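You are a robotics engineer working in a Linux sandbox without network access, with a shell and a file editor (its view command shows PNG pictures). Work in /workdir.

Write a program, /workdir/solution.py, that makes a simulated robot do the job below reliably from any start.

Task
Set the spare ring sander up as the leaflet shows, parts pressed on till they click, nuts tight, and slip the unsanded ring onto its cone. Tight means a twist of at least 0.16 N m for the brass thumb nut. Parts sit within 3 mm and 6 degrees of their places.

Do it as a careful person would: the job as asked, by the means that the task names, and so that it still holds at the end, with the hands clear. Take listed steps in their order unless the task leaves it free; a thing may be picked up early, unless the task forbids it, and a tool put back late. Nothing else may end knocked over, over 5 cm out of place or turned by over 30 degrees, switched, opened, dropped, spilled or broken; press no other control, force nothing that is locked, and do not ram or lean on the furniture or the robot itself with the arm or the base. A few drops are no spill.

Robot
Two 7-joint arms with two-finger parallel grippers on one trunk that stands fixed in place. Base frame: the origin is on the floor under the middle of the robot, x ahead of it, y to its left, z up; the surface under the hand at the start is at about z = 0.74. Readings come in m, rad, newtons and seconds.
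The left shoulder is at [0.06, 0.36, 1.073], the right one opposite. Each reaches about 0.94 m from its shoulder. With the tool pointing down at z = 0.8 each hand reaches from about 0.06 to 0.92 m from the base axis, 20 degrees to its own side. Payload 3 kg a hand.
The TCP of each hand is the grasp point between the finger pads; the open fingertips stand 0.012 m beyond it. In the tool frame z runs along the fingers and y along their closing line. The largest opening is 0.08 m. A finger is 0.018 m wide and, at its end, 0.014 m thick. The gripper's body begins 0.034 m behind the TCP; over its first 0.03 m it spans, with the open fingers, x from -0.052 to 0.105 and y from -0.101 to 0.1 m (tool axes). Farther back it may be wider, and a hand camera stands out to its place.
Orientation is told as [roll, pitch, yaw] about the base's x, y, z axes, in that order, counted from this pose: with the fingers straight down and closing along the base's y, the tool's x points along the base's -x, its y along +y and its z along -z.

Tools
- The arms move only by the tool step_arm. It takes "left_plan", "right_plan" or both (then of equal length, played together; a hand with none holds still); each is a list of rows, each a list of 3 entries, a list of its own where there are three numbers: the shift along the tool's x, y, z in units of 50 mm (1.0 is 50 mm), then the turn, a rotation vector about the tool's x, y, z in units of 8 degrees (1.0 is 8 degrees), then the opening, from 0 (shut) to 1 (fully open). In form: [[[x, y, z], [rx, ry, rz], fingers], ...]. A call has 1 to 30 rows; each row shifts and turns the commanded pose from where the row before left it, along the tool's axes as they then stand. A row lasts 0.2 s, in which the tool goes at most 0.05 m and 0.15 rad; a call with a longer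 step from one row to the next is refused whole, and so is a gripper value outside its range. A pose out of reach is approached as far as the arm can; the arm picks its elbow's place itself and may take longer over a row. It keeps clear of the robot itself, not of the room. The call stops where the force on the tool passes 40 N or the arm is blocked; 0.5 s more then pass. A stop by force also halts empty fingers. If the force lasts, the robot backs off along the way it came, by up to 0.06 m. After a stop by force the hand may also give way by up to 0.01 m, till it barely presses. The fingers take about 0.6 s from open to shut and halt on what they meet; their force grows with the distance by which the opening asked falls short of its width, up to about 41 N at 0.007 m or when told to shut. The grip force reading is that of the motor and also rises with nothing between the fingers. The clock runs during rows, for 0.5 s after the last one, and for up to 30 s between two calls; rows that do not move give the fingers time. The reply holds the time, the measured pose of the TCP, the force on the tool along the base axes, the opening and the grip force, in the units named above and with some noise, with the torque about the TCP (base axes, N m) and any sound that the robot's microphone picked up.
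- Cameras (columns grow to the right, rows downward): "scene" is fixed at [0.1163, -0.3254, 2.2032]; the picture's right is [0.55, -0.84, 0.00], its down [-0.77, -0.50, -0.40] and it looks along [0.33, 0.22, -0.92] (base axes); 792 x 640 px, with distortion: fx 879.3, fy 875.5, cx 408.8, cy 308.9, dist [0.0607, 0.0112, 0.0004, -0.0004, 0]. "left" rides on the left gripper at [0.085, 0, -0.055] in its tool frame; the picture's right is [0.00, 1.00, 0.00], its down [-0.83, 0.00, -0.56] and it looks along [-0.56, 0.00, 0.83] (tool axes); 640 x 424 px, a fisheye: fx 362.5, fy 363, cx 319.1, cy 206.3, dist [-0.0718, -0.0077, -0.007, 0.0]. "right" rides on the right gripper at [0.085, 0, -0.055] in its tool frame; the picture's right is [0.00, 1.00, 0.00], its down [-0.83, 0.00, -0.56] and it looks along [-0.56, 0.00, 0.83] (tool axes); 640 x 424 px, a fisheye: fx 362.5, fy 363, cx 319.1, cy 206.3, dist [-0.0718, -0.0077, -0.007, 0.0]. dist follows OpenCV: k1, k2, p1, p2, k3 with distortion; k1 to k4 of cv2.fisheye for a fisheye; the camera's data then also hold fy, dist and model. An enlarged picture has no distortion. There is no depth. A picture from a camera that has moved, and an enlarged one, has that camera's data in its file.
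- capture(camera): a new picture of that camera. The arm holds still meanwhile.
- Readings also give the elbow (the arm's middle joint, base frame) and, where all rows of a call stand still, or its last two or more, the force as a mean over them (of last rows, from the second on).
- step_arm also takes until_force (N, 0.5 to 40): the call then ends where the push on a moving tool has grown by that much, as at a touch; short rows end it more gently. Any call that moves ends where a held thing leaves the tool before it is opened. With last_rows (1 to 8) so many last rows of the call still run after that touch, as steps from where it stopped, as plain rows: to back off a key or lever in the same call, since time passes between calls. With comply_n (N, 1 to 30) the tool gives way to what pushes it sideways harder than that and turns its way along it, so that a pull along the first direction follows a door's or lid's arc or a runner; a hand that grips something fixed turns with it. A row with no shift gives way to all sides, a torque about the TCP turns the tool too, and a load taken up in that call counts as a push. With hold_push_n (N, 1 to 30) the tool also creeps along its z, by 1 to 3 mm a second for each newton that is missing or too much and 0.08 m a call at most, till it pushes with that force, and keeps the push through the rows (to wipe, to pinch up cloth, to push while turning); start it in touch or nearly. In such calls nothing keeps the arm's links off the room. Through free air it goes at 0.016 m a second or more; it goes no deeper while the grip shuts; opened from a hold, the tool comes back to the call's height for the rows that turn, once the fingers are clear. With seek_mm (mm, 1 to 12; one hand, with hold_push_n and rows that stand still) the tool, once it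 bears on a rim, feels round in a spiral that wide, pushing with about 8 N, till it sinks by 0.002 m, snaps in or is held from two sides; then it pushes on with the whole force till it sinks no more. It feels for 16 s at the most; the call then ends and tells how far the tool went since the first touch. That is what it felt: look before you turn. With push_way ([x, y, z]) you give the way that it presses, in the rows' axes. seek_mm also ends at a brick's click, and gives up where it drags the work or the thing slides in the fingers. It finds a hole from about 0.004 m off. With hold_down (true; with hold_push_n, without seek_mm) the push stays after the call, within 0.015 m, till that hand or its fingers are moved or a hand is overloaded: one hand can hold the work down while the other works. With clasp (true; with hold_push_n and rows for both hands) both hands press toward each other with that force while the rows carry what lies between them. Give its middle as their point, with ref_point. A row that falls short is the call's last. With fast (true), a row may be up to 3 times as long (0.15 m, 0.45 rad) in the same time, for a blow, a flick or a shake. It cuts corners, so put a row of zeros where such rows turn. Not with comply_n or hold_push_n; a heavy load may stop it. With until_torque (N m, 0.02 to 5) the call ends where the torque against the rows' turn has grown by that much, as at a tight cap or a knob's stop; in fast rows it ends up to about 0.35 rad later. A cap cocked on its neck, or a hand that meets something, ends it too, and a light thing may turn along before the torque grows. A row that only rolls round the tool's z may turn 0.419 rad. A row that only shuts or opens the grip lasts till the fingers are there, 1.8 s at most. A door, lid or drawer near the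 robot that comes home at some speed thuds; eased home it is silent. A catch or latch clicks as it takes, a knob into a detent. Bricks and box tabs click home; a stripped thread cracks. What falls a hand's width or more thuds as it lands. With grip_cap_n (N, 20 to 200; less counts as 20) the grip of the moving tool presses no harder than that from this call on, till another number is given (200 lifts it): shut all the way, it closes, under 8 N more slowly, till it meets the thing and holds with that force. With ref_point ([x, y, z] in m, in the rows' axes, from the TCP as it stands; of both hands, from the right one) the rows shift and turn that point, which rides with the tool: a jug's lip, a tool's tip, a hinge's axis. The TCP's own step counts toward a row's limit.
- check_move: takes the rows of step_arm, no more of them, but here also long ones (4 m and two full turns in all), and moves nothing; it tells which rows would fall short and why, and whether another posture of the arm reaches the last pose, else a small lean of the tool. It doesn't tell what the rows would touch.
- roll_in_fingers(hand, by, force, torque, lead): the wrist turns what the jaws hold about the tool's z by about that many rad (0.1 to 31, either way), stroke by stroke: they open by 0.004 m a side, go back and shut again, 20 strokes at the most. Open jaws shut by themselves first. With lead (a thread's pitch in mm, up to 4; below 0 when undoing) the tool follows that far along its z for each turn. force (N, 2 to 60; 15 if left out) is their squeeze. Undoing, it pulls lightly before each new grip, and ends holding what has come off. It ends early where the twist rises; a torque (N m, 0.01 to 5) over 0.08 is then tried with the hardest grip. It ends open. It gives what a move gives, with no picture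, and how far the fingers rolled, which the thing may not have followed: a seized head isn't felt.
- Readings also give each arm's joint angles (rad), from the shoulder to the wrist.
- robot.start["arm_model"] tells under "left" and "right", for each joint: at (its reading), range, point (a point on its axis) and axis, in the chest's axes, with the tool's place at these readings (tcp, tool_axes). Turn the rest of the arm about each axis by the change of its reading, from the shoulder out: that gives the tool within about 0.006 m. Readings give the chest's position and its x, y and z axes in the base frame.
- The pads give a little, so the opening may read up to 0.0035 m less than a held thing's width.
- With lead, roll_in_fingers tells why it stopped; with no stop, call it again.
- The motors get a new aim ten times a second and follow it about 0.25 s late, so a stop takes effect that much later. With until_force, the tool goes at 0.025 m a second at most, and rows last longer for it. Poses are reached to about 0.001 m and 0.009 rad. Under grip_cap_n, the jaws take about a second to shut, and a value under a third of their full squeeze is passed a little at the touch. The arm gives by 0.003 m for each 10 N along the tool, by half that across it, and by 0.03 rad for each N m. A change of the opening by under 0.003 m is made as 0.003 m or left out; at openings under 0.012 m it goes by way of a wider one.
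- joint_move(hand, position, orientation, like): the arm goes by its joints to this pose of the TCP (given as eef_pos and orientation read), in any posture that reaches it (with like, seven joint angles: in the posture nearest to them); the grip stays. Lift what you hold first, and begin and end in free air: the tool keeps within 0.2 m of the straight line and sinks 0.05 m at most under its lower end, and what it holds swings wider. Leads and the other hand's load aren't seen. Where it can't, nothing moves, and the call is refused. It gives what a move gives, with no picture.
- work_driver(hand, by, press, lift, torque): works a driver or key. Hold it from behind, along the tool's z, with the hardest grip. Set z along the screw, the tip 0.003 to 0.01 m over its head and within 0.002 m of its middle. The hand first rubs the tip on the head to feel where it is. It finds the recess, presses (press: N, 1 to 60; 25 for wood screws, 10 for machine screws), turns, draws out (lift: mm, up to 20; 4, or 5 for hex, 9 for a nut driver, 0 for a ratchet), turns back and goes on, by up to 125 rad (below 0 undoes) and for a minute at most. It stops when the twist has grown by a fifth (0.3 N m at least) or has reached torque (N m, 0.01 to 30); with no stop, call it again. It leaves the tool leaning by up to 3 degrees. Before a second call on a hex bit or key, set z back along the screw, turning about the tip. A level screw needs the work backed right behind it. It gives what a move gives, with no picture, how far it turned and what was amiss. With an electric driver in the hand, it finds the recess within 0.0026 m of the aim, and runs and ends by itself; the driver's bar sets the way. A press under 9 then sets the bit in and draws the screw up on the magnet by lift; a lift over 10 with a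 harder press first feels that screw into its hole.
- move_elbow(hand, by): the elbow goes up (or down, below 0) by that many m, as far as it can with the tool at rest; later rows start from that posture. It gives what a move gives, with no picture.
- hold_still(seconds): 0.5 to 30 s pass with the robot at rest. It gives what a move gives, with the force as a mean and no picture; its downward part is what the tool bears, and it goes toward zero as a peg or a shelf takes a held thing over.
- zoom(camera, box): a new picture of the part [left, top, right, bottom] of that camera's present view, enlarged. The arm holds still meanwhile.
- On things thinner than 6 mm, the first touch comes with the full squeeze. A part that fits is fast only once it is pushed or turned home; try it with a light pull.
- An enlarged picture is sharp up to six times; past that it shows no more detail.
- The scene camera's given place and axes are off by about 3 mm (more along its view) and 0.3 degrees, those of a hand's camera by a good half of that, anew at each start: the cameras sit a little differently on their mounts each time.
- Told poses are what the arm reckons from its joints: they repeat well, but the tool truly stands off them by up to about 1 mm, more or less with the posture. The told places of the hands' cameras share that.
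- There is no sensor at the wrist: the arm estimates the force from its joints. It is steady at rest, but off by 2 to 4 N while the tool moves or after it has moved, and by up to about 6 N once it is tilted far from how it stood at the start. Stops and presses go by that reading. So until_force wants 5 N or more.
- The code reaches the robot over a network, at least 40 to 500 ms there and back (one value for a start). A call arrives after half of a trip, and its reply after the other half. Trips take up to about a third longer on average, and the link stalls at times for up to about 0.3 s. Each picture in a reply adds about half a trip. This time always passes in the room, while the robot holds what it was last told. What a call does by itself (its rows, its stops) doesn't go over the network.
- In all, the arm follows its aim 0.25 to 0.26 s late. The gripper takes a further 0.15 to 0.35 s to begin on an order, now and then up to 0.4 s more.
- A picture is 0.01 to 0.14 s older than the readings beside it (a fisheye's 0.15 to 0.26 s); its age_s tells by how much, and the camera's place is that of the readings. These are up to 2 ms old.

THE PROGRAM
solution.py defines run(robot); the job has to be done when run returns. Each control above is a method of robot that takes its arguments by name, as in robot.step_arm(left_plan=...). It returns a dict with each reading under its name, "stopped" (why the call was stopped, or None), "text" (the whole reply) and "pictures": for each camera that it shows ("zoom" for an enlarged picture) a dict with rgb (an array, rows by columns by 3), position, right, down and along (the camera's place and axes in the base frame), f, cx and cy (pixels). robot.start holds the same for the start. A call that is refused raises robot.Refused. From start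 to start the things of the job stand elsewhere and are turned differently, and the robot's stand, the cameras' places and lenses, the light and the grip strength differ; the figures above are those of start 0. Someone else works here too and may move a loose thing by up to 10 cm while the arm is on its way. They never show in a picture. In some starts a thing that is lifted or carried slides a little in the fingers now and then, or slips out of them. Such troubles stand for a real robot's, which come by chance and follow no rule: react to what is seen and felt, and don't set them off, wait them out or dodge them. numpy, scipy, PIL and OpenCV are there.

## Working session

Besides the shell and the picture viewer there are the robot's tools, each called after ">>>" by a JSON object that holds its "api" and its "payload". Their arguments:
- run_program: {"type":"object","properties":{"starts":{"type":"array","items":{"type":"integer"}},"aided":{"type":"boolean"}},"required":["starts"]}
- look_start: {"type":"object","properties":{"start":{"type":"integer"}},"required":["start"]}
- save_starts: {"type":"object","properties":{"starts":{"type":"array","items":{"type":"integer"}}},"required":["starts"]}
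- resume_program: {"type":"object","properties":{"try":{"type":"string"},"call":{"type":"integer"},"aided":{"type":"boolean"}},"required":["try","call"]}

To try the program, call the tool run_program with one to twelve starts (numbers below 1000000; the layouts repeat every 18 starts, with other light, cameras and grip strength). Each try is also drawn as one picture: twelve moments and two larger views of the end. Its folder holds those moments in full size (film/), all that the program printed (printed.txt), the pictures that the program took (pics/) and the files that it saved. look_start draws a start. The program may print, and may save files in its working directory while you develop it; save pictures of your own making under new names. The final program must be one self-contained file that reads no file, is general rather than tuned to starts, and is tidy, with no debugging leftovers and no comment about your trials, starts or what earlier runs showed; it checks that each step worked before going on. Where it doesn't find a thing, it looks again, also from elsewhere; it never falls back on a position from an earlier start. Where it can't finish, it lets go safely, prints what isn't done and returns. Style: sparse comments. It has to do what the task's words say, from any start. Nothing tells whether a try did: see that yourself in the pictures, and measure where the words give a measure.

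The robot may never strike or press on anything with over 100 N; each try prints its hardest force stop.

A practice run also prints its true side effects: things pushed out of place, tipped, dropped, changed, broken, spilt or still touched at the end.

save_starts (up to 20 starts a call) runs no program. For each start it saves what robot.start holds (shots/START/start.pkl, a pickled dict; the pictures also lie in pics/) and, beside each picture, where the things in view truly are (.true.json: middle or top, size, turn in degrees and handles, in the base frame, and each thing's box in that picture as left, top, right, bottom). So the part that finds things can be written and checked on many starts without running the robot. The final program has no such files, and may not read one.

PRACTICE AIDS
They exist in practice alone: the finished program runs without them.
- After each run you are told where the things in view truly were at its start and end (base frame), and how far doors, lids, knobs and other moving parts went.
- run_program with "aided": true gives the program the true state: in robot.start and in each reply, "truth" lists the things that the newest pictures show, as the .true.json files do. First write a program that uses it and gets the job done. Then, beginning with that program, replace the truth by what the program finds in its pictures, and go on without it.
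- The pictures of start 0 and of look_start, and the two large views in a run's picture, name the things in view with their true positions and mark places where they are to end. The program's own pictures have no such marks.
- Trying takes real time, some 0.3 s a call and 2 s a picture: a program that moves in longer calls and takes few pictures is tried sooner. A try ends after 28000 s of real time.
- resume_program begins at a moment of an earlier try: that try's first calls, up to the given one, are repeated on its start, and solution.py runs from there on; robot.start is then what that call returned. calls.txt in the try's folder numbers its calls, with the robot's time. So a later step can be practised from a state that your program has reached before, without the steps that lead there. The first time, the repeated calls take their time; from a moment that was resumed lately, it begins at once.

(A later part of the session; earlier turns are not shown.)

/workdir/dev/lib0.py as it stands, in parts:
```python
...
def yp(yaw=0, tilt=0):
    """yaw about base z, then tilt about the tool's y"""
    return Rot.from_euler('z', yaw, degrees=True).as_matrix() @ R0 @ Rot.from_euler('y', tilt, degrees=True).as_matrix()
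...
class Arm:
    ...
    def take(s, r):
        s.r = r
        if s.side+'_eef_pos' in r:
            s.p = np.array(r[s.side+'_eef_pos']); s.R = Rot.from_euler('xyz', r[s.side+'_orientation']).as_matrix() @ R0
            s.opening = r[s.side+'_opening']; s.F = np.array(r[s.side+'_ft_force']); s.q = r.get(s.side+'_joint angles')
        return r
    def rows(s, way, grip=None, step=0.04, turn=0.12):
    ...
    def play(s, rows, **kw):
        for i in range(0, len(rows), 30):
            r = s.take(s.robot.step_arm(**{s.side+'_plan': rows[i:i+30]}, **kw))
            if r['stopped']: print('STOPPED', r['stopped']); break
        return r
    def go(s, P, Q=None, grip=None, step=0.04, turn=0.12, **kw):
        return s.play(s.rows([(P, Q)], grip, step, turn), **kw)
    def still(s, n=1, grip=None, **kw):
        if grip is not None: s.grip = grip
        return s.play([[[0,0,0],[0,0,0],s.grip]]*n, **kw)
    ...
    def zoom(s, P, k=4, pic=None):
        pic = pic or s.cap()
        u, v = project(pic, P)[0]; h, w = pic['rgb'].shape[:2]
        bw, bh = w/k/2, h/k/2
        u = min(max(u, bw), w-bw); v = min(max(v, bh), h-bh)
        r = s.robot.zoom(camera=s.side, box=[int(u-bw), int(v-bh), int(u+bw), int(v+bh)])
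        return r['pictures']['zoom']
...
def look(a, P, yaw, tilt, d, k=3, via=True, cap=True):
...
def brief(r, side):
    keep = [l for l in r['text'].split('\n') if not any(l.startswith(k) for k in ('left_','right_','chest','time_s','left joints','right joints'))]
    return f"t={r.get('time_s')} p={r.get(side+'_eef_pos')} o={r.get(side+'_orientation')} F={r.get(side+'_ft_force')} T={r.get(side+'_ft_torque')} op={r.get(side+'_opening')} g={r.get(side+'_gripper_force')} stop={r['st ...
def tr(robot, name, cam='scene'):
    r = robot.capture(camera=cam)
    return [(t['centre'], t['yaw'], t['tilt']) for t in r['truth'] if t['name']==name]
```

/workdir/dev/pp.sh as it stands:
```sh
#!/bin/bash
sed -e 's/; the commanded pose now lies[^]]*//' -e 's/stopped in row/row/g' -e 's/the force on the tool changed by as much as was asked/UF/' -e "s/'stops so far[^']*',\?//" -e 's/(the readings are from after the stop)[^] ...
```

View /tmp/leaf.png

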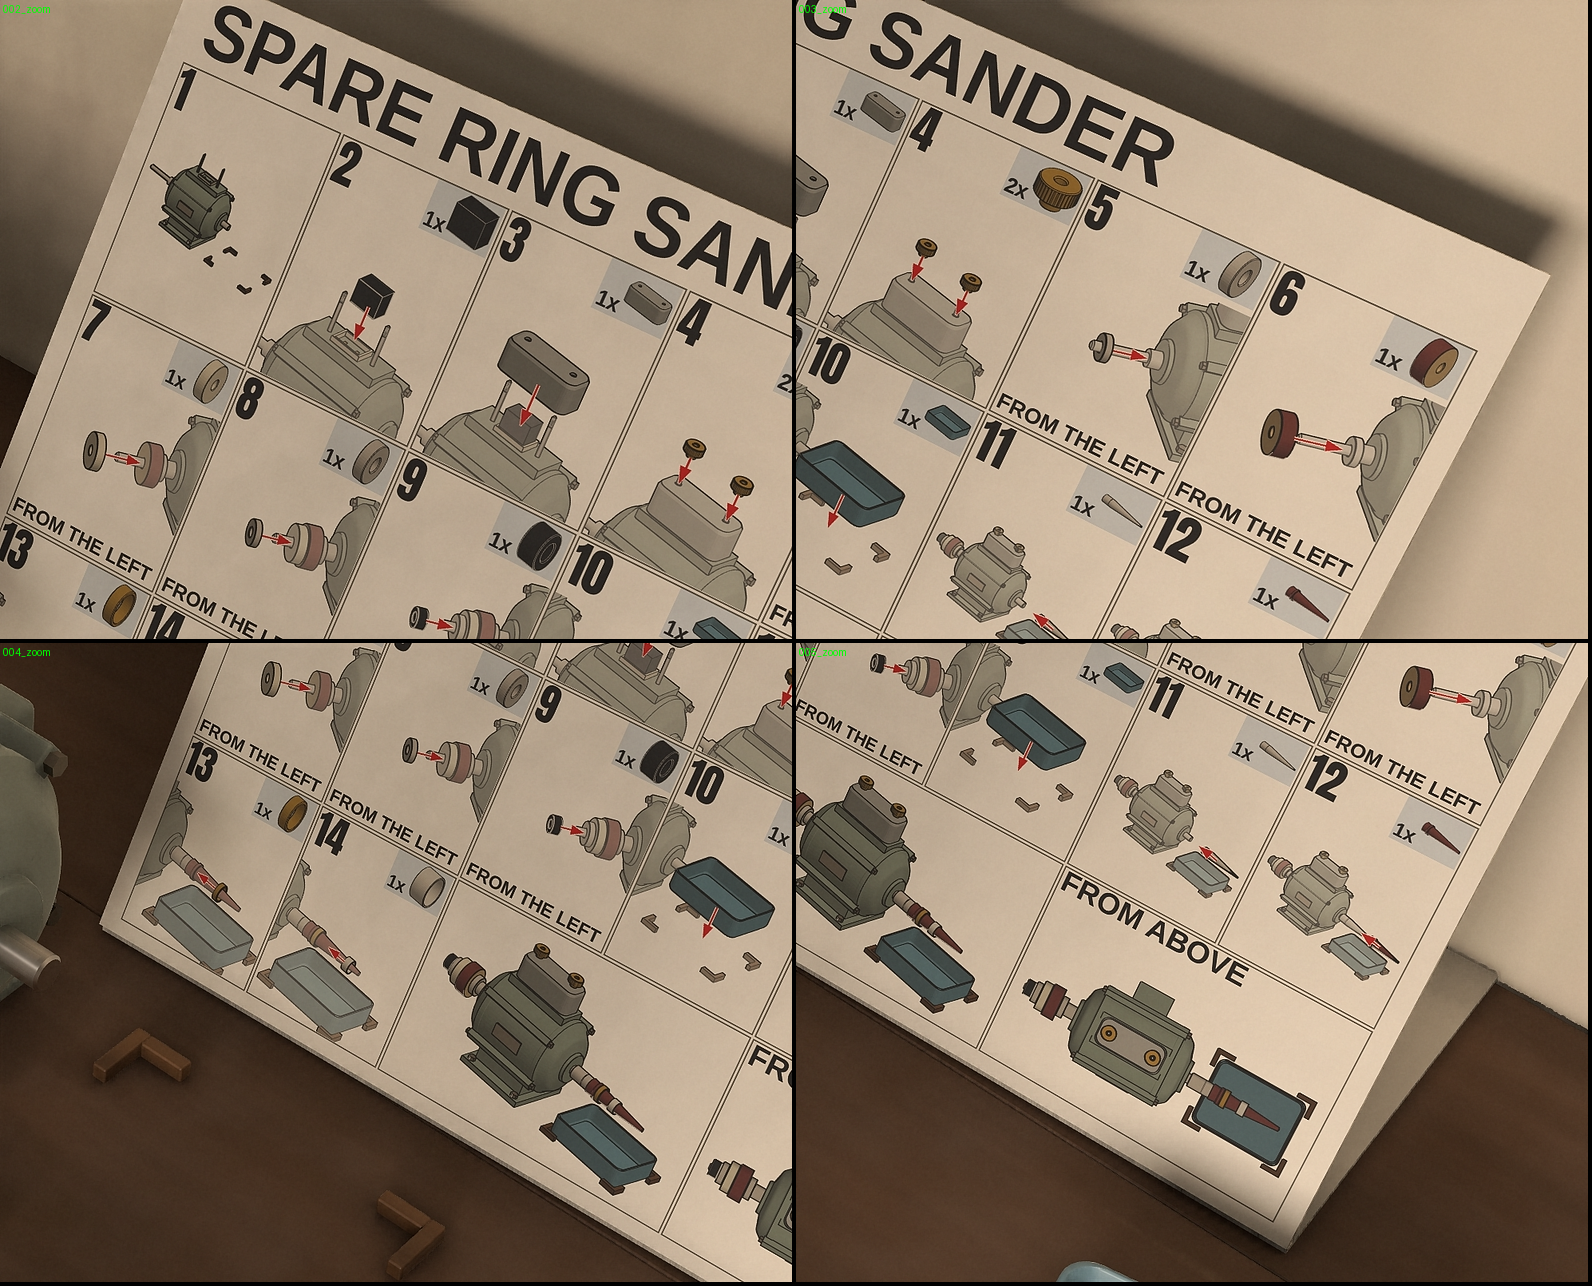

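```bash
cd /workdir; for s in 5 7 11; do echo == $s; dev/pp.sh runs/008_start$s/printed.txt 230 | tail -62; done
```

```text
== 5
steel flange shut W31 t=9.5 p=[0.5615, 0.2471, 0.7693] F=[-0.8, 0.5, -0.1] op=0.0328 g=49.2 stop=None []
pre W49 t=13.2 p=[0.7363, 0.194, 0.832] F=[-0.9, 0.5, 0.1] op=0.0328 g=49.2 stop=None []
[([0.562, 0.12, 0.765], -90.0, 90), ([0.736, 0.192, 0.827], -46.0, 90)]
touch W77 t=18.4 p=[0.7369, 0.1191, 0.8326] F=[5.3, 1.1, -0.8] op=0.0328 g=48.9 stop=row 21 (left hand): UF ["row 21 (left hand): UF"]
  along 0.117
push10 W86 t=20.3 p=[0.7369, 0.1188, 0.8327] F=[2.7, 9.9, 1.1] op=0.0328 g=49.1 stop=None []
  along 0.11670000000000001
clear W94 t=23.0 p=[0.7358, 0.1398, 0.8868] F=[-1.1, -0.3, 0.0] op=0.0448 g=0.0 stop=None []
[([0.562, 0.12, 0.765], -90.0, 90), ([0.737, 0.116, 0.828], -180.0, 90)]
emery drum shut W113 t=28.8 p=[0.562, 0.3069, 0.7761] F=[-1.6, 1.1, -0.1] op=0.0527 g=49.6 stop=None []
pre W134 t=32.8 p=[0.7357, 0.1989, 0.8299] F=[-2.1, 1.5, -1.4] op=0.0527 g=48.7 stop=None []
[([0.736, 0.197, 0.828], -36.0, 90)]
touch W160 t=37.6 p=[0.7378, 0.1331, 0.8297] F=[-2.4, 1.8, 0.9] op=0.0527 g=48.6 stop=row 18 (left hand): UF ["row 18 (left hand): UF"]
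  along 0.13119999999999998
push10 W175 t=39.5 p=[0.7378, 0.133, 0.8297] F=[-6.1, 9.9, 2.3] op=0.0527 g=48.6 stop=None []
  along 0.1311
clear W186 t=42.2 p=[0.7374, 0.1437, 0.8882] F=[-1.6, 1.8, -0.9] op=0.0646 g=0.1 stop=None []
[([0.737, 0.131, 0.828], 0.0, 90)]
hard felt wheel shut W200 t=47.5 p=[0.5618, 0.185, 0.7735] F=[-1.6, 1.0, 1.2] op=0.0463 g=49.2 stop=None []
pre W217 t=51.4 p=[0.7368, 0.1989, 0.8303] F=[-1.2, 1.2, -0.7] op=0.0463 g=49.1 stop=None []
[([0.736, 0.194, 0.829], 173.0, 90)]
touch W228 t=54.0 p=[0.7369, 0.1737, 0.83] F=[-0.2, -0.1, 0.3] op=0.0463 g=49.3 stop=row 8 (left hand): UF ["row 8 (left hand): UF"]
  along 0.1687
push10 W237 t=55.9 p=[0.737, 0.1611, 0.8301] F=[0.7, 3.5, -3.5] op=0.0463 g=49.1 stop=None []
  along 0.1561
clear W244 t=58.2 p=[0.7364, 0.1602, 0.891] F=[0.0, 0.6, -0.9] op=0.0592 g=0.1 stop=None []
[([0.737, 0.155, 0.828], 0.0, 90)]
steel flange shut W260 t=63.8 p=[0.5622, 0.1266, 0.7673] F=[0.1, 0.7, -0.7] op=0.0326 g=49.0 stop=None []
pre W276 t=67.5 p=[0.7372, 0.1985, 0.8301] F=[-0.4, 0.8, -1.4] op=0.0326 g=49.5 stop=None []
[([0.737, 0.192, 0.827], -9.0, 90), ([0.737, 0.116, 0.828], -180.0, 90)]
touch W298 t=70.8 p=[0.7373, 0.1669, 0.8307] F=[-0.6, 3.2, 0.3] op=0.0328 g=49.4 stop=row 10 (left hand): UF ["row 10 (left hand): UF"]
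  along 0.1603
push10 W321 t=72.6 p=[0.7375, 0.1669, 0.8308] F=[-2.5, 9.4, 1.5] op=0.0326 g=48.7 stop=None []
  along 0.1603
clear W337 t=75.4 p=[0.7367, 0.1629, 0.8911] F=[-1.1, 0.9, -0.2] op=0.0446 g=0.0 stop=None []
[([0.737, 0.16, 0.828], 0.0, 90), ([0.737, 0.116, 0.828], -180.0, 90)]
black locking collar shut W352 t=80.9 p=[0.5623, 0.0596, 0.7678] F=[-1.1, 0.4, -1.1] op=0.0247 g=48.6 stop=None []
pre W366 t=84.9 p=[0.7372, 0.199, 0.8345] F=[-1.7, 1.3, 1.2] op=0.0247 g=48.9 stop=None []
[([0.737, 0.194, 0.827], -140.0, 90)]
touch W373 t=86.6 p=[0.7377, 0.1915, 0.8348] F=[-1.7, -0.2, -0.4] op=0.0247 g=48.8 stop=row 4 (left hand): UF ["row 4 (left hand): UF"]
  along 0.1869
push12 W379 t=88.5 p=[0.7377, 0.1919, 0.8349] F=[-6.1, 12.9, 4.1] op=0.0247 g=49.1 stop=None []
  along 0.1873
push20 W385 t=90.4 p=[0.7373, 0.179, 0.8349] F=[-5.6, 17.2, 3.4] op=0.0247 g=48.6 stop=None []
  along 0.1744
push29 W393 t=92.3 p=[0.7373, 0.178, 0.835] F=[-10.2, 29.0, 6.5] op=0.0247 g=49.1 stop=None ['heard: snap']
  along 0.1734
clear W401 t=95.4 p=[0.7371, 0.1612, 0.8944] F=[-1.9, 0.1, -1.6] op=0.0376 g=0.0 stop=None []
[([0.737, 0.174, 0.828], 0.0, 90)]
== 7
pan shut W26 t=7.3 p=[0.6654, -0.5263, 0.7696] F=[-0.3, 1.6, -1.6] op=0.003 g=42.7 stop=None []
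pan up W30 t=8.3 p=[0.6663, -0.5262, 0.8395] F=[0.1, 1.2, -2.2] op=0.003 g=42.8 stop=None []
[([0.652, -0.475, 0.828], -164.0, 0)]
pan down W62 t=13.7 p=[0.7912, -0.1448, 0.78] F=[0.3, 0.5, -1.2] op=0.003 g=43.3 stop=row 3 (right hand): UF ["row 3 (right hand): UF"]
[([0.739, -0.146, 0.758], -90.0, 0)]
steel taper shut W84 t=21.2 p=[0.5623, 0.0182, 0.7698] F=[0.0, 0.5, -1.9] op=0.0217 g=43.1 stop=None []
pre W101 t=25.0 p=[0.7373, -0.1009, 0.837] F=[0.2, -0.9, -1.9] op=0.0217 g=42.5 stop=None []
[([0.737, -0.147, 0.827], -15.0, 90)]
touch W111 t=26.8 p=[0.7369, -0.09, 0.8377] F=[-0.4, 1.4, -1.6] op=0.0217 g=43.5 stop=row 5 (right hand): UF ["row 5 (right hand): UF"]
  along 0.1397
push12 W120 t=28.5 p=[0.7371, -0.0712, 0.838] F=[-5.6, -13.2, 1.4] op=0.0217 g=43.0 stop=None []
  along 0.12090000000000001
push20 W129 t=30.3 p=[0.7367, -0.0702, 0.8383] F=[-10.7, -20.8, 2.9] op=0.0217 g=43.3 stop=None ['heard: snap']
  along 0.1199
push29 W137 t=32.1 p=[0.7369, -0.0653, 0.8383] F=[-13.8, -27.5, 1.7] op=0.0217 g=43.6 stop=None []
  along 0.11499999999999999
clear W146 t=35.1 p=[0.7372, -0.0717, 0.8944] F=[-0.3, 1.2, -3.2] op=0.0347 g=0.1 stop=None []
[([0.737, -0.116, 0.828], 176.0, 90)]
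sandpaper cone shut W163 t=41.6 p=[0.5613, -0.1547, 0.7683] F=[-0.2, 0.0, -0.7] op=0.0171 g=43.0 stop=None ['heard: crack']
pre W177 t=45.1 p=[0.7366, -0.2223, 0.8345] F=[1.6, -0.1, -0.9] op=0.0169 g=43.1 stop=None []
[([0.737, -0.248, 0.828], 147.0, 90)]
touch W198 t=51.1 p=[0.7367, -0.1278, 0.8347] F=[-0.1, -0.3, -2.0] op=0.0175 g=42.8 stop=row 26 (right hand): UF ["row 26 (right hand): UF"]
  along 0.17809999999999998
push12 W206 t=52.9 p=[0.7368, -0.1275, 0.8347] F=[-4.4, -11.6, -0.3] op=0.0175 g=42.6 stop=None []
  along 0.17779999999999999
push20 W212 t=54.6 p=[0.7369, -0.1273, 0.8344] F=[-7.5, -20.7, 1.1] op=0.0175 g=43.2 stop=None []
  along 0.17759999999999998
push29 W220 t=56.4 p=[0.7369, -0.1266, 0.8341] F=[-10.6, -29.4, 1.1] op=0.0175 g=43.3 stop=None []
  along 0.17689999999999997
clear W231 t=59.4 p=[0.7366, -0.1209, 0.8933] F=[0.1, -0.3, 0.0] op=0.0385 g=0.1 stop=None []
[([0.738, -0.153, 0.827], 169.0, 90)]
brass clamp ring shut W245 t=64.6 p=[0.562, -0.28, 0.7685] F=[-1.2, 0.5, 0.2] op=0.0276 g=42.8 stop=None []
pre W261 t=68.1 p=[0.742, -0.2135, 0.8384] F=[7.5, -5.2, 22.3] op=0.0283 g=43.0 stop=None []
[([0.743, -0.21, 0.841], 167.0, 95)]
touch W269 t=69.4 p=[0.7428, -0.212, 0.8388] F=[1.5, 1.8, 0.9] op=0.0283 g=42.7 stop=row 3 (right hand): UF ["row 3 (right hand): UF"]
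  along 0.257
push12 W276 t=71.2 p=[0.7434, -0.2089, 0.8394] F=[-0.7, -11.9, 0.2] op=0.0282 g=42.6 stop=None []
  along 0.2539
push20 W285 t=73.0 p=[0.744, -0.2054, 0.8399] F=[-1.5, -20.5, 2.0] op=0.0282 g=43.3 stop=None []
  along 0.25039999999999996
push29 W295 t=74.8 p=[0.7451, -0.176, 0.8435] F=[1.8, -6.8, 8.0] op=0.0283 g=42.8 stop=None []
  along 0.22099999999999997
clear W304 t=77.3 p=[0.7411, -0.1722, 0.8984] F=[0.9, 0.0, -1.9] op=0.0404 g=0.0 stop=None []
[([0.761, -0.161, 0.748], -2.0, 180)]
unsanded ring shut W318 t=82.2 p=[0.5619, -0.3347, 0.7679] F=[0.5, 1.3, -1.3] op=0.0215 g=43.0 stop=None []
pre W334 t=86.0 p=[0.7407, -0.2154, 0.8442] F=[-2.9, -12.5, 31.0] op=0.0217 g=43.2 stop=None []
[([0.741, -0.211, 0.839], 149.0, 96)]
touch W341 t=87.2 p=[0.7421, -0.2131, 0.8446] F=[1.3, -0.7, 1.3] op=0.0215 g=43.2 stop=row 3 (right hand): the force on the tool passed its limit at 41 N ]
  along 0.2584
push6 W350 t=89.0 p=[0.743, -0.2093, 0.8444] F=[3.2, -3.2, 0.0] op=0.0215 g=43.0 stop=None []
  along 0.25460000000000005
clear W358 t=91.4 p=[0.7407, -0.2077, 0.9041] F=[0.6, -0.1, -0.8] op=0.0334 g=0.2 stop=None []
[([0.741, -0.191, 0.75], 114.0, 180)]
== 11
shut W25 t=9.7 p=[0.8491, 0.4299, 0.7698] F=[0.5, -0.3, 0.0] op=0.047 g=42.9 stop=None []
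above studs W54 t=16.9 p=[0.7872, 0.0992, 0.9903] F=[0.6, -1.0, -1.0] op=0.047 g=42.8 stop=None []
touch W74 t=21.1 p=[0.7869, 0.0993, 0.9316] F=[1.1, -1.0, 1.3] op=0.047 g=43.1 stop=row 17 (left hand): UF ["row 17 (left hand): UF"]
push12 W81 t=22.9 p=[0.7873, 0.099, 0.9316] F=[2.4, -0.7, 10.2] op=0.047 g=43.4 stop=None []
push25 W89 t=24.8 p=[0.7882, 0.0989, 0.9313] F=[-3.5, 4.1, 24.9] op=0.047 g=42.9 stop=None []
[([0.788, 0.099, 0.923], 90.0, 0)]
at W115 t=34.1 p=[0.4601, 0.2639, 0.7552] F=[0.2, -1.4, 0.9] op=0.036 g=0.1 stop=None []
shut W120 t=35.4 p=[0.4598, 0.2642, 0.7549] F=[0.3, -1.5, 0.5] op=0.0226 g=42.9 stop=None []
above stud W159 t=43.8 p=[0.787, 0.1358, 0.9759] F=[0.4, -1.9, -0.3] op=0.0226 g=43.0 stop=None []
touch W166 t=45.8 p=[0.7868, 0.1362, 0.965] F=[1.2, -1.0, 2.0] op=0.0226 g=42.9 stop=row 7 (left hand): UF ["row 7 (left hand): UF"]
[([0.787, 0.137, 0.958], -5.0, 0), ([0.731, 0.321, 0.748], 125.0, 0)]
grip W178 t=48.8 p=[0.7868, 0.1364, 0.9649] F=[1.0, -0.3, 1.5] op=0.023 g=16.2 stop=None []
turn W186 t=50.2 p=[0.7864, 0.1367, 0.9648] F=[0.3, -2.5, -0.4] op=0.0228 g=17.0 stop=row 4 (left hand): the torque grew by the amount asked; the commanded pose is now the measured one ['row 4 (left hand): the torque grew by the a
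[([0.787, 0.137, 0.958], -61.0, 0), ([0.731, 0.321, 0.748], 125.0, 0)]
roll W263 t=71.8 p=[0.7867, 0.137, 0.9639] F=[0.4, -1.1, 0.2] op=0.036 g=0.0 stop=None ['fingers rolled: 6.004', 'strokes: 3']
[([0.787, 0.137, 0.957], -45.0, 0), ([0.731, 0.321, 0.748], 125.0, 0)]
roll W363 t=100.9 p=[0.7867, 0.1369, 0.963] F=[0.3, -0.9, 1.5] op=0.036 g=0.1 stop=None ['fingers rolled: 6.004', 'strokes: 4']
[([0.787, 0.137, 0.956], -29.0, 0), ([0.731, 0.321, 0.748], 125.0, 0)]
```

```bash
cd /workdir; cat > dev/e7.py <<'EOF'
T0=time.time()
def run(robot):
    L, Rr = Arm(robot,'left'), Arm(robot,'right')
    def say(tag,a=L): print(tag, 'W%.0f'%(time.time()-T0), brief(a.r,a.side).replace('the force on the tool changed by as much as was asked','UF').replace("; the commanded pose now lies on the row's line, as far along as the tool got",''))
    th=robot.start['truth']
    json.dump({k:str(v)[:3000] for k,v in robot.start.items() if k!='pictures'},open('start_dump.json','w'))
    d=[t for t in th if t['name']=='emery drum'][0]['centre']
    F=np.array([d[0]+0.175,d[1]-0.305,0]); 
    cov=[t for t in th if t['name']=='capacitor cover']
    cov=cov[0]['yaw'] if cov else None
    print(F,cov)
    def slide(a,name,c,sgn,tilt,off,w,start,end,press,cap=200,gz=None):
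        R=yp(-90*sgn,tilt); e=np.array([0,sgn,0.]); c=np.array(c)+[F[0]-0.175,F[1],0]
        g=c+off*e; g[2]=max(g[2]+0.002,0.7558+0.012*np.cos(np.radians(tilt))+0.007*abs(np.sin(np.radians(tilt))))
        if gz: g[2]=gz
        a.play(a.rows([([a.p[0],a.p[1],0.92],None),([g[0],g[1],0.9],R),(g+[0,0,0.02],R)],grip=min(1,(w+0.016)/0.08)))
        a.go(g,R); a.still(1,grip=0,grip_cap_n=cap); say(name+' shut',a); a.still(2); say('held',a); h=a.p-c
        S=F+[0,0,0.828]+h
        a.play(a.rows([([g[0],g[1],0.9],R),(S+e*(start+0.02)+[0,0,0.06],R),(S+e*(start+0.02),R)])); a.go(S+e*(start+0.005),R); say('pre',a)
        print([(t['centre'],t['yaw'],t['tilt']) for t in robot.zoom(camera=a.side,box=[169,120,469,420])['truth'] if t['name']==name])
        a.go(S+e*(end-0.004),R,until_force=6,step=0.004); say('touch',a); print('  along',(a.p-S)@e)
        for f in press:
            a.still(8,hold_push_n=f,push_way=list(-e@a.R)); say(f'push{f}',a); print('  along',(a.p-S)@e)
        a.still(1,grip=min(1,(w+0.012)/0.08)); a.go(a.p-0.06*a.R[:,2]); say('clear',a)
        print([(t['name'],t['centre'],t['yaw'],t['tilt']) for t in robot.capture(camera=a.side)['truth'] if t['name'] in('steel taper','sandpaper cone','brass clamp ring','unsanded ring')])
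    if abs(F[1]-0.1)>0.01:
        L.go([0.45,0.45,1.12], yp(0))
        A=abs(F[1]-0.05)<0.01
        slide(Rr,'steel taper',[0,-0.0095-0.022,0.76],-1,-20,0.0,0.023,0.123+0.022,0.118,[12,20])
        if A: slide(Rr,'sandpaper cone',[0,-0.175-0.030,0.761],-1,-10,0.0,0.027,0.237+0.03,0.17,[8,16],cap=20)
        else: slide(Rr,'sandpaper cone',[0,-0.175-0.010,0.761],-1,-10,0.0,0.027,0.237+0.01,0.15,[8],cap=20)
        slide(Rr,'brass clamp ring',[0,-0.325,0.762],-1,0,0.005,0.028,0.268,0.165,[8,14,20,29])
        slide(Rr,'unsanded ring',[0,-0.38,0.759],-1,0,0.004,0.022,0.268,0.18,[5] if A else [], cap=20 if A else 200)
        look(Rr,F+[0,-0.18,0.828],90,35,0.22,k=2)
    else:
        Rr.go([0.45,-0.45,1.12], yp(0))
        c=np.array([0.849,0.43,0.761]); c=np.array([t for t in th if t['name']=='capacitor cover'][0]['centre'])
        R=yp(cov-180,-8); L.go([c[0],c[1],1.0],R,grip=0.85); L.go([c[0],c[1],0.770],R); L.still(1,grip=0); say('shut')
        L.go(L.p+[0,0,0.25]); L.go(F+[0,0,1.02],yp(-90,-8)); L.go(F+[0,0,0.957+0.03+0.004]); L.still(2); say('above studs')
        L.go(F+[0,0,0.92],until_force=6,step=0.004); say('touch')
        L.still(1,grip=0.85); L.go(L.p+[0,0,0.08])
        c=np.array([0.461,0.263,0.748])
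        L.go([c[0],c[1],1.0],yp(0),grip=0.45); L.go([c[0],c[1],0.7555]); say('at'); L.still(1,grip=0); say('shut')
        L.go(L.p+[0,0,0.24]); S=F+[0,0.0365,0]
        L.go(S+[0,0,1.0],yp(85)); L.go(S+[0,0,0.957+0.0155+0.003]); L.still(2); say('above stud')
        L.go(S+[0,0,0.95],until_force=5,step=0.002); say('touch'); print(tr(robot,'brass thumb nut','left'))
        L.still(1,grip=0.40)
        for i in range(6):
            L.still(1,grip=0.0,grip_cap_n=20); say('grip')
            L.play([[[0,0,0.4/6.283*0.02],[0,0,0.4/np.radians(8)],0]]*13); say('turn')
            if L.r['stopped']: break
            L.still(1,grip=0.40)
            L.play([[[0,0,0],[0,0,-0.4/np.radians(8)],0.40]]*13); say('back')
            if i in(0,5): print(tr(robot,'brass thumb nut','left'))
        L.still(1,grip=0.40,grip_cap_n=200)
        for tq in (0.2,0.2,0.3,0.45,0.7):
            L.take(robot.roll_in_fingers(hand='left',by=15,lead=1.0,torque=tq)); say(f'roll {tq}'); print(tr(robot,'brass thumb nut','left'))
EOF
cat dev/lib0.py dev/e7.py > solution.py
```

```text
(no output)
```

>>> {"api": "run_program", "payload": {"starts": [5,7,11], "aided": true}}

```text
start 5: the program ran to its end; ended at 98 s after 54 calls; force stops 0; side effects: none; picture: runs/009_start5/film.png
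truly, at the start (base frame, m): blue dust pan middle [0.626, -0.516, 0.758], turned -54.0 degrees; unsanded ring middle [0.562, -0.38, 0.759], turned 90.0 degrees; steel flange middle [0.562, 0.12, 0.765], turned -90.0 degrees; emery drum middle [0.562, 0.305, 0.774], turned -90.0 degrees; hard felt wheel middle [0.562, 0.18, 0.772], turned -90.0 degrees; steel flange middle [0.562, 0.245, 0.765], turned -90.0 degrees; capacitor cover middle [0.79, 0.275, 0.761], turned 60.0 degrees; steel taper middle [0.562, -0.077, 0.76], turned -118.0 degrees; sandpaper cone middle [0.562, -0.23, 0.761], turned 90.0 degrees; brass clamp ring middle [0.562, -0.325, 0.762], turned -180.0 degrees; black locking collar middle [0.562, 0.055, 0.761], turned 0.0 degrees; black capacitor middle [0.773, 0.436, 0.753], turned -154.0 degrees; brass thumb nut middle [0.634, 0.275, 0.748], turned 13.0 degrees; brass thumb nut middle [0.693, 0.329, 0.748], turned 163.0 degrees
truly, at the end (base frame, m): blue dust pan middle [0.626, -0.516, 0.758], turned -54.0 degrees; unsanded ring middle [0.737, -0.177, 0.826], turned 125.0 degrees; steel flange middle [0.562, 0.12, 0.765], turned -90.0 degrees; emery drum middle [0.562, 0.305, 0.774], turned -90.0 degrees; hard felt wheel middle [0.562, 0.18, 0.772], turned -90.0 degrees; steel flange middle [0.562, 0.245, 0.765], turned -90.0 degrees; capacitor cover middle [0.79, 0.275, 0.761], turned 60.0 degrees; steel taper middle [0.737, -0.168, 0.826], turned 155.0 degrees; sandpaper cone middle [0.737, -0.19, 0.825], turned 102.0 degrees; brass clamp ring middle [0.737, -0.158, 0.826], turned 160.0 degrees; black locking collar middle [0.562, 0.055, 0.761], turned 0.0 degrees; black capacitor middle [0.773, 0.436, 0.753], turned -154.0 degrees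; brass thumb nut middle [0.634, 0.275, 0.748], turned 13.0 degrees; brass thumb nut middle [0.693, 0.329, 0.748], turned 163.0 degrees; leaflet middle [0.921, -0.255, 0.873], turned -92.0 degrees; large plain band middle [0.552, 0.574, 0.745], turned -50.0 degrees
, -0.13, 0.04] op=0.0275 g=48.9 stop=None []
pre W213 t=56.6 p=[0.7367, -0.2787, 0.8327] o=[0.003, 0.0, 1.578] F=[-0.2, -0.7, 0.1] T=[0.11, -0.27, 0.03] op=0.0275 g=48.8 stop=None []
[([0.737, -0.273, 0.828], 168.0, 90)]
touch W240 t=63.4 p=[0.7369, -0.1654, 0.8327] o=[-0.004, -0.005, 1.569] F=[0.4, -0.6, -0.1] T=[-0.02, -0.18, -0.13] op=0.0275 g=49.0 stop=None []
  along 0.1602
push8 W253 t=65.7 p=[0.7375, -0.165, 0.8321] o=[-0.004, -0.002, 1.565] F=[-0.1, -7.6, 0.1] T=[-0.06, -0.2, -0.12] op=0.0275 g=48.9 stop=None []
  along 0.15980000000000003
push14 W262 t=67.9 p=[0.7379, -0.1646, 0.832] o=[0.0, 0.007, 1.566] F=[0.2, -14.0, 0.5] T=[-0.16, -0.19, -0.05] op=0.0275 g=48.9 stop=None []
  along 0.15940000000000001
push20 W271 t=70.2 p=[0.7376, -0.1623, 0.8318] o=[0.002, 0.009, 1.569] F=[-3.5, -19.3, 1.7] T=[-0.13, -0.17, 0.2] op=0.0275 g=49.0 stop=None ['heard: snap, snap']
  along 0.15710000000000002
push29 W284 t=72.5 p=[0.7374, -0.1519, 0.8313] o=[0.002, 0.012, 1.565] F=[-3.1, -24.5, -0.8] T=[-0.04, -0.31, 0.32] op=0.0277 g=49.1 stop=None []
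  along 0.14670000000000002
clear W298 t=75.7 p=[0.7361, -0.1373, 0.8926] o=[-0.004, 0.0, 1.569] F=[0.8, -0.6, 0.9] T=[0.09, -0.14, 0.03] op=0.0396 g=0.0 stop=None []
[('unsanded ring', [0.562, -0.38, 0.759], 90.0, 90), ('steel taper', [0.738, -0.168, 0.826], 62.0, 92), ('sandpaper cone', [0.738, -0.19, 0.825], 21.0, 92), ('brass clamp ring', [0.738, -0.158, 0.826], 98.0, 92)]
unsanded ring shut W311 t=81.1 p=[0.5627, -0.3847, 0.7674] o=[0.002, -0.004, 1.576] F=[-1.5, 0.7, 1.5] T=[-0.07, -0.21, 0.13] op=0.0214 g=48.8 stop=None []
held W315 t=82.2 p=[0.5627, -0.3847, 0.7674] o=[0.002, -0.004, 1.576] F=[-1.5, 0.7, 1.6] T=[-0.08, -0.21, 0.14] op=0.0214 g=49.4 stop=None []
pre W330 t=86.1 p=[0.7378, -0.2789, 0.8358] o=[0.0, 0.002, 1.569] F=[0.6, -0.5, -0.3] T=[0.01, -0.1, 0.01] op=0.0214 g=48.6 stop=None []
[([0.738, -0.274, 0.828], -72.0, 90)]
touch W355 t=92.0 p=[0.7373, -0.1816, 0.8358] o=[0.002, 0.0, 1.571] F=[0.3, -3.2, -0.1] T=[0.16, -0.07, 0.01] op=0.0214 g=48.9 stop=None []
  along 0.17690000000000003
clear W362 t=94.3 p=[0.7375, -0.1809, 0.8955] o=[0.002, 0.0, 1.571] F=[-0.2, -0.6, -0.4] T=[-0.01, -0.31, -0.01] op=0.0335 g=0.2 stop=None []
[('unsanded ring', [0.737, -0.177, 0.826], 125.0, 92), ('steel taper', [0.737, -0.168, 0.826], 155.0, 92), ('sandpaper cone', [0.737, -0.19, 0.825], 102.0, 92), ('brass clamp ring', [0.737, -0.158, 0.826], 160.0, 92)]
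look [ 0.737 -0.18   0.828] err [-0.      0.      0.0005]

start 7: the program ran to its end; ended at 100 s after 56 calls; force stops 0; side effects: none; picture: runs/009_start7/film.png
truly, at the start (base frame, m): blue dust pan middle [0.651, -0.475, 0.758], turned -164.0 degrees; unsanded ring middle [0.562, -0.33, 0.759], turned 90.0 degrees; steel flange middle [0.562, 0.17, 0.765], turned -90.0 degrees; emery drum middle [0.562, 0.355, 0.774], turned -90.0 degrees; hard felt wheel middle [0.562, 0.23, 0.772], turned -90.0 degrees; steel flange middle [0.562, 0.295, 0.765], turned -90.0 degrees; capacitor cover middle [0.735, 0.466, 0.761], turned -140.0 degrees; steel taper middle [0.562, -0.027, 0.76], turned -118.0 degrees; sandpaper cone middle [0.562, -0.18, 0.761], turned 90.0 degrees; brass clamp ring middle [0.562, -0.275, 0.762], turned -180.0 degrees; black locking collar middle [0.562, 0.105, 0.761], turned 0.0 degrees; black capacitor middle [0.823, 0.303, 0.753], turned -154.0 degrees; brass thumb nut middle [0.738, 0.311, 0.748], turned -46.0 degrees; brass thumb nut middle [0.673, 0.182, 0.748], turned -178.0 degrees
truly, at the end (base frame, m): blue dust pan middle [0.651, -0.475, 0.758], turned -164.0 degrees; unsanded ring middle [0.722, -0.154, 0.751], turned 15.0 degrees; steel flange middle [0.562, 0.17, 0.765], turned -90.0 degrees; emery drum middle [0.562, 0.355, 0.774], turned -90.0 degrees; hard felt wheel middle [0.562, 0.23, 0.772], turned -90.0 degrees; steel flange middle [0.562, 0.295, 0.765], turned -90.0 degrees; capacitor cover middle [0.735, 0.466, 0.761], turned -140.0 degrees; steel taper middle [0.74, -0.143, 0.748], turned 169.0 degrees; sandpaper cone middle [0.769, -0.091, 0.749], turned -164.0 degrees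; brass clamp ring middle [0.711, -0.028, 0.744], turned 173.0 degrees; black locking collar middle [0.562, 0.105, 0.761], turned 0.0 degrees; black capacitor middle [0.823, 0.303, 0.753], turned -154.0 degrees; brass thumb nut middle [0.738, 0.311, 0.748], turned -46.0 degrees; brass thumb nut middle [0.673, 0.182, 0.748], turned -178.0 degrees; leaflet middle [0.936, -0.305, 0.873], turned -90.0 degrees; large plain band middle [0.552, 0.624, 0.745], turned -50.0 degrees
002, 1.576] F=[1.4, 0.5, -1.9] T=[0.15, 0.19, -0.07] op=0.0276 g=42.7 stop=None []
[([0.736, -0.223, 0.829], 107.0, 90)]
touch W231 t=63.7 p=[0.7362, -0.1151, 0.8351] o=[0.001, -0.002, 1.576] F=[-1.4, -0.2, -0.2] T=[0.03, -0.11, -0.08] op=0.0276 g=42.4 stop=None []
  along 0.1609
push8 W240 t=65.9 p=[0.7358, -0.0896, 0.835] o=[0.001, 0.0, 1.576] F=[-0.1, 1.1, -1.1] T=[0.12, -0.07, -0.19] op=0.0276 g=43.4 stop=None []
  along 0.13540000000000002
push14 W248 t=68.0 p=[0.7373, -0.0774, 0.8365] o=[-0.004, -0.03, 1.568] F=[-4.0, -14.3, 2.6] T=[0.9, -0.14, -0.04] op=0.0276 g=42.7 stop=None []
  along 0.1232
push20 W256 t=70.2 p=[0.7381, -0.0769, 0.8366] o=[-0.007, -0.038, 1.569] F=[-7.1, -20.9, 3.7] T=[1.28, -0.2, 0.11] op=0.0276 g=42.7 stop=None []
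  along 0.1227
push29 W263 t=72.4 p=[0.7383, -0.0763, 0.8361] o=[-0.009, -0.047, 1.573] F=[-9.3, -29.6, 4.1] T=[1.82, -0.36, 0.28] op=0.0276 g=43.0 stop=None []
  along 0.12210000000000001
clear W268 t=74.6 p=[0.7358, -0.0629, 0.894] o=[0.0, -0.003, 1.571] F=[-0.3, 0.9, -1.4] T=[-0.12, -0.04, -0.13] op=0.0396 g=0.1 stop=None []
[('unsanded ring', [0.562, -0.33, 0.759], 90.0, 90), ('steel taper', [0.738, -0.143, 0.748], 149.0, 95), ('sandpaper cone', [0.768, -0.092, 0.75], -164.0, 97), ('brass clamp ring', [0.711, -0.028, 0.744], 173.0, 0)]
unsanded ring shut W285 t=81.7 p=[0.5625, -0.3331, 0.7677] o=[0.0, 0.002, 1.571] F=[0.5, 0.8, -0.2] T=[0.13, 0.16, -0.03] op=0.0219 g=17.1 stop=None []
held W288 t=82.7 p=[0.5625, -0.3331, 0.7677] o=[0.0, 0.002, 1.571] F=[0.5, 0.8, -0.2] T=[0.13, 0.15, -0.01] op=0.0219 g=16.9 stop=None []
pre W301 t=86.5 p=[0.7377, -0.2264, 0.8366] o=[0.002, -0.003, 1.571] F=[-1.0, 1.6, -1.1] T=[-0.1, -0.2, 0.01] op=0.0219 g=16.7 stop=None []
[([0.738, -0.223, 0.829], -172.0, 90)]
touch W319 t=92.2 p=[0.7373, -0.1285, 0.8365] o=[-0.005, 0.004, 1.572] F=[-0.6, 0.5, -0.1] T=[0.06, 0.03, -0.11] op=0.0219 g=17.0 stop=None []
  along 0.1754
push5 W329 t=94.4 p=[0.7376, -0.1123, 0.8371] o=[-0.005, 0.004, 1.572] F=[0.8, -0.4, -1.3] T=[0.07, 0.02, -0.06] op=0.0219 g=16.5 stop=None []
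  along 0.1592
clear W334 t=96.4 p=[0.7378, -0.1122, 0.896] o=[-0.004, 0.002, 1.572] F=[0.4, 0.5, -3.0] T=[0.09, 0.07, 0.07] op=0.0339 g=0.0 stop=None []
[('unsanded ring', [0.722, -0.154, 0.751], 15.0, 145), ('steel taper', [0.74, -0.143, 0.748], 169.0, 95), ('sandpaper cone', [0.769, -0.091, 0.749], -164.0, 97), ('brass clamp ring', [0.711, -0.028, 0.744], 173.0, 0)]
look [ 0.737 -0.13   0.828] err [-0.0002  0.0004  0.0002]

start 11: the program ran to its end; ended at 349 s after 58 calls; force stops 0; side effects: none; picture: runs/009_start11/film.png
truly, at the start (base frame, m): blue dust pan middle [0.661, -0.421, 0.758], turned 71.0 degrees; unsanded ring middle [0.612, -0.28, 0.759], turned 90.0 degrees; steel flange middle [0.612, 0.22, 0.765], turned -90.0 degrees; emery drum middle [0.612, 0.405, 0.774], turned -90.0 degrees; hard felt wheel middle [0.612, 0.28, 0.772], turned -90.0 degrees; steel flange middle [0.612, 0.345, 0.765], turned -90.0 degrees; capacitor cover middle [0.849, 0.43, 0.761], turned 175.0 degrees; steel taper middle [0.612, 0.023, 0.76], turned -118.0 degrees; sandpaper cone middle [0.612, -0.13, 0.761], turned 90.0 degrees; brass clamp ring middle [0.612, -0.225, 0.762], turned -180.0 degrees; black locking collar middle [0.612, 0.155, 0.761], turned 0.0 degrees; black capacitor middle [0.812, 0.232, 0.753], turned -109.0 degrees; brass thumb nut middle [0.461, 0.263, 0.748], turned -90.0 degrees; brass thumb nut middle [0.731, 0.321, 0.748], turned 125.0 degrees
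truly, at the end (base frame, m): blue dust pan middle [0.661, -0.421, 0.758], turned 71.0 degrees; unsanded ring middle [0.612, -0.28, 0.759], turned 90.0 degrees; steel flange middle [0.612, 0.22, 0.765], turned -90.0 degrees; emery drum middle [0.612, 0.405, 0.774], turned -90.0 degrees; hard felt wheel middle [0.612, 0.28, 0.772], turned -90.0 degrees; steel flange middle [0.612, 0.345, 0.765], turned -90.0 degrees; capacitor cover middle [0.787, 0.099, 0.923], turned 90.0 degrees; steel taper middle [0.612, 0.023, 0.76], turned -118.0 degrees; sandpaper cone middle [0.612, -0.13, 0.761], turned 90.0 degrees; brass clamp ring middle [0.612, -0.225, 0.762], turned -180.0 degrees; black locking collar middle [0.612, 0.155, 0.761], turned 0.0 degrees; black capacitor middle [0.812, 0.232, 0.753], turned -109.0 degrees; brass thumb nut middle [0.787, 0.137, 0.952], turned -14.0 degrees; brass thumb nut middle [0.731, 0.321, 0.748], turned 125.0 degrees; leaflet middle [0.956, -0.256, 0.873], turned -101.0 degrees
-0.07] op=0.0232 g=16.7 stop=None []
turn W309 t=83.6 p=[0.7872, 0.1368, 0.9605] o=[-0.004, 0.0, 2.564] F=[0.8, -0.8, 3.6] T=[0.03, 0.16, -0.06] op=0.0228 g=20.7 stop=None []
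back W321 t=88.4 p=[0.7868, 0.137, 0.9596] o=[0.0, 0.004, 1.49] F=[1.6, -1.0, -0.6] T=[0.18, 0.16, -0.07] op=0.0318 g=0.1 stop=None []
grip W326 t=90.2 p=[0.787, 0.1368, 0.9601] o=[0.0, 0.003, 1.484] F=[0.7, -1.1, -1.3] T=[0.1, 0.02, -0.04] op=0.0232 g=16.5 stop=None []
turn W343 t=93.5 p=[0.787, 0.1368, 0.9592] o=[-0.004, 0.0, 2.566] F=[1.6, -1.6, 1.7] T=[0.07, 0.15, -0.11] op=0.0228 g=20.1 stop=None []
back W351 t=97.9 p=[0.7874, 0.1373, 0.9579] o=[0.0, 0.004, 1.489] F=[0.4, -1.0, 0.9] T=[0.05, 0.12, -0.14] op=0.0318 g=0.1 stop=None []
[([0.787, 0.137, 0.953], -1.0, 0), ([0.731, 0.321, 0.748], 125.0, 0)]
roll 0.2 W557 t=165.3 p=[0.7871, 0.1373, 0.9573] o=[0.0, 0.01, 0.957] F=[0.3, -1.4, -0.8] T=[0.17, 0.05, -0.09] op=0.036 g=0.1 stop=the twist at the wrist rose to the torque asked for ['fingers rolled: 11.816', 'strokes: 9', 'stopped: the twist at the wrist rose to the torque asked for']
[([0.787, 0.137, 0.952], -2.0, 0), ([0.731, 0.321, 0.748], 125.0, 0)]
roll 0.2 W667 t=195.6 p=[0.7869, 0.1375, 0.9566] o=[0.0, -0.01, -1.714] F=[-0.2, -1.4, 0.6] T=[-0.04, 0.01, -0.11] op=0.037 g=0.0 stop=the twist at the wrist rose to the torque asked for ['fingers rolled: 5.445', 'strokes: 4', 'stopped: the twist at the wrist rose to the torque asked for']
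[([0.787, 0.137, 0.952], -4.0, 0), ([0.731, 0.321, 0.748], 125.0, 0)]
roll 0.3 W807 t=237.3 p=[0.7871, 0.1373, 0.9567] o=[0.0, -0.005, -2.196] F=[0.8, -0.5, 0.2] T=[-0.04, 0.04, -0.13] op=0.0368 g=0.1 stop=the twist at the wrist rose to the torque asked for ['fingers rolled: 6.754', 'strokes: 5', 'stopped: the twist at the wrist rose to the torque asked for']
[([0.787, 0.137, 0.952], -4.0, 0), ([0.731, 0.321, 0.748], 125.0, 0)]
roll 0.45 W1027 t=300.5 p=[0.7869, 0.137, 0.9567] o=[-0.002, 0.002, -2.293] F=[0.9, -0.8, -0.3] T=[-0.02, 0.02, -0.16] op=0.0356 g=0.1 stop=None ['fingers rolled: 9.529', 'strokes: 8']
[([0.787, 0.137, 0.952], -8.0, 0), ([0.731, 0.321, 0.748], 125.0, 0)]
roll 0.7 W1173 t=348.4 p=[0.7872, 0.1377, 0.9567] o=[0.0, 0.014, -1.995] F=[1.7, -1.2, -0.5] T=[0.1, 0.16, -0.08] op=0.0358 g=0.2 stop=it turns too hard, or the strokes slip, at about 0.64 N m ['fingers rolled: 5.672', 'strokes: 6', 'stopped: it turns too hard, or the strokes slip, at about 0.64 N m']
[([0.787, 0.137, 0.952], -14.0, 0), ([0.731, 0.321, 0.748], 125.0, 0)]
```

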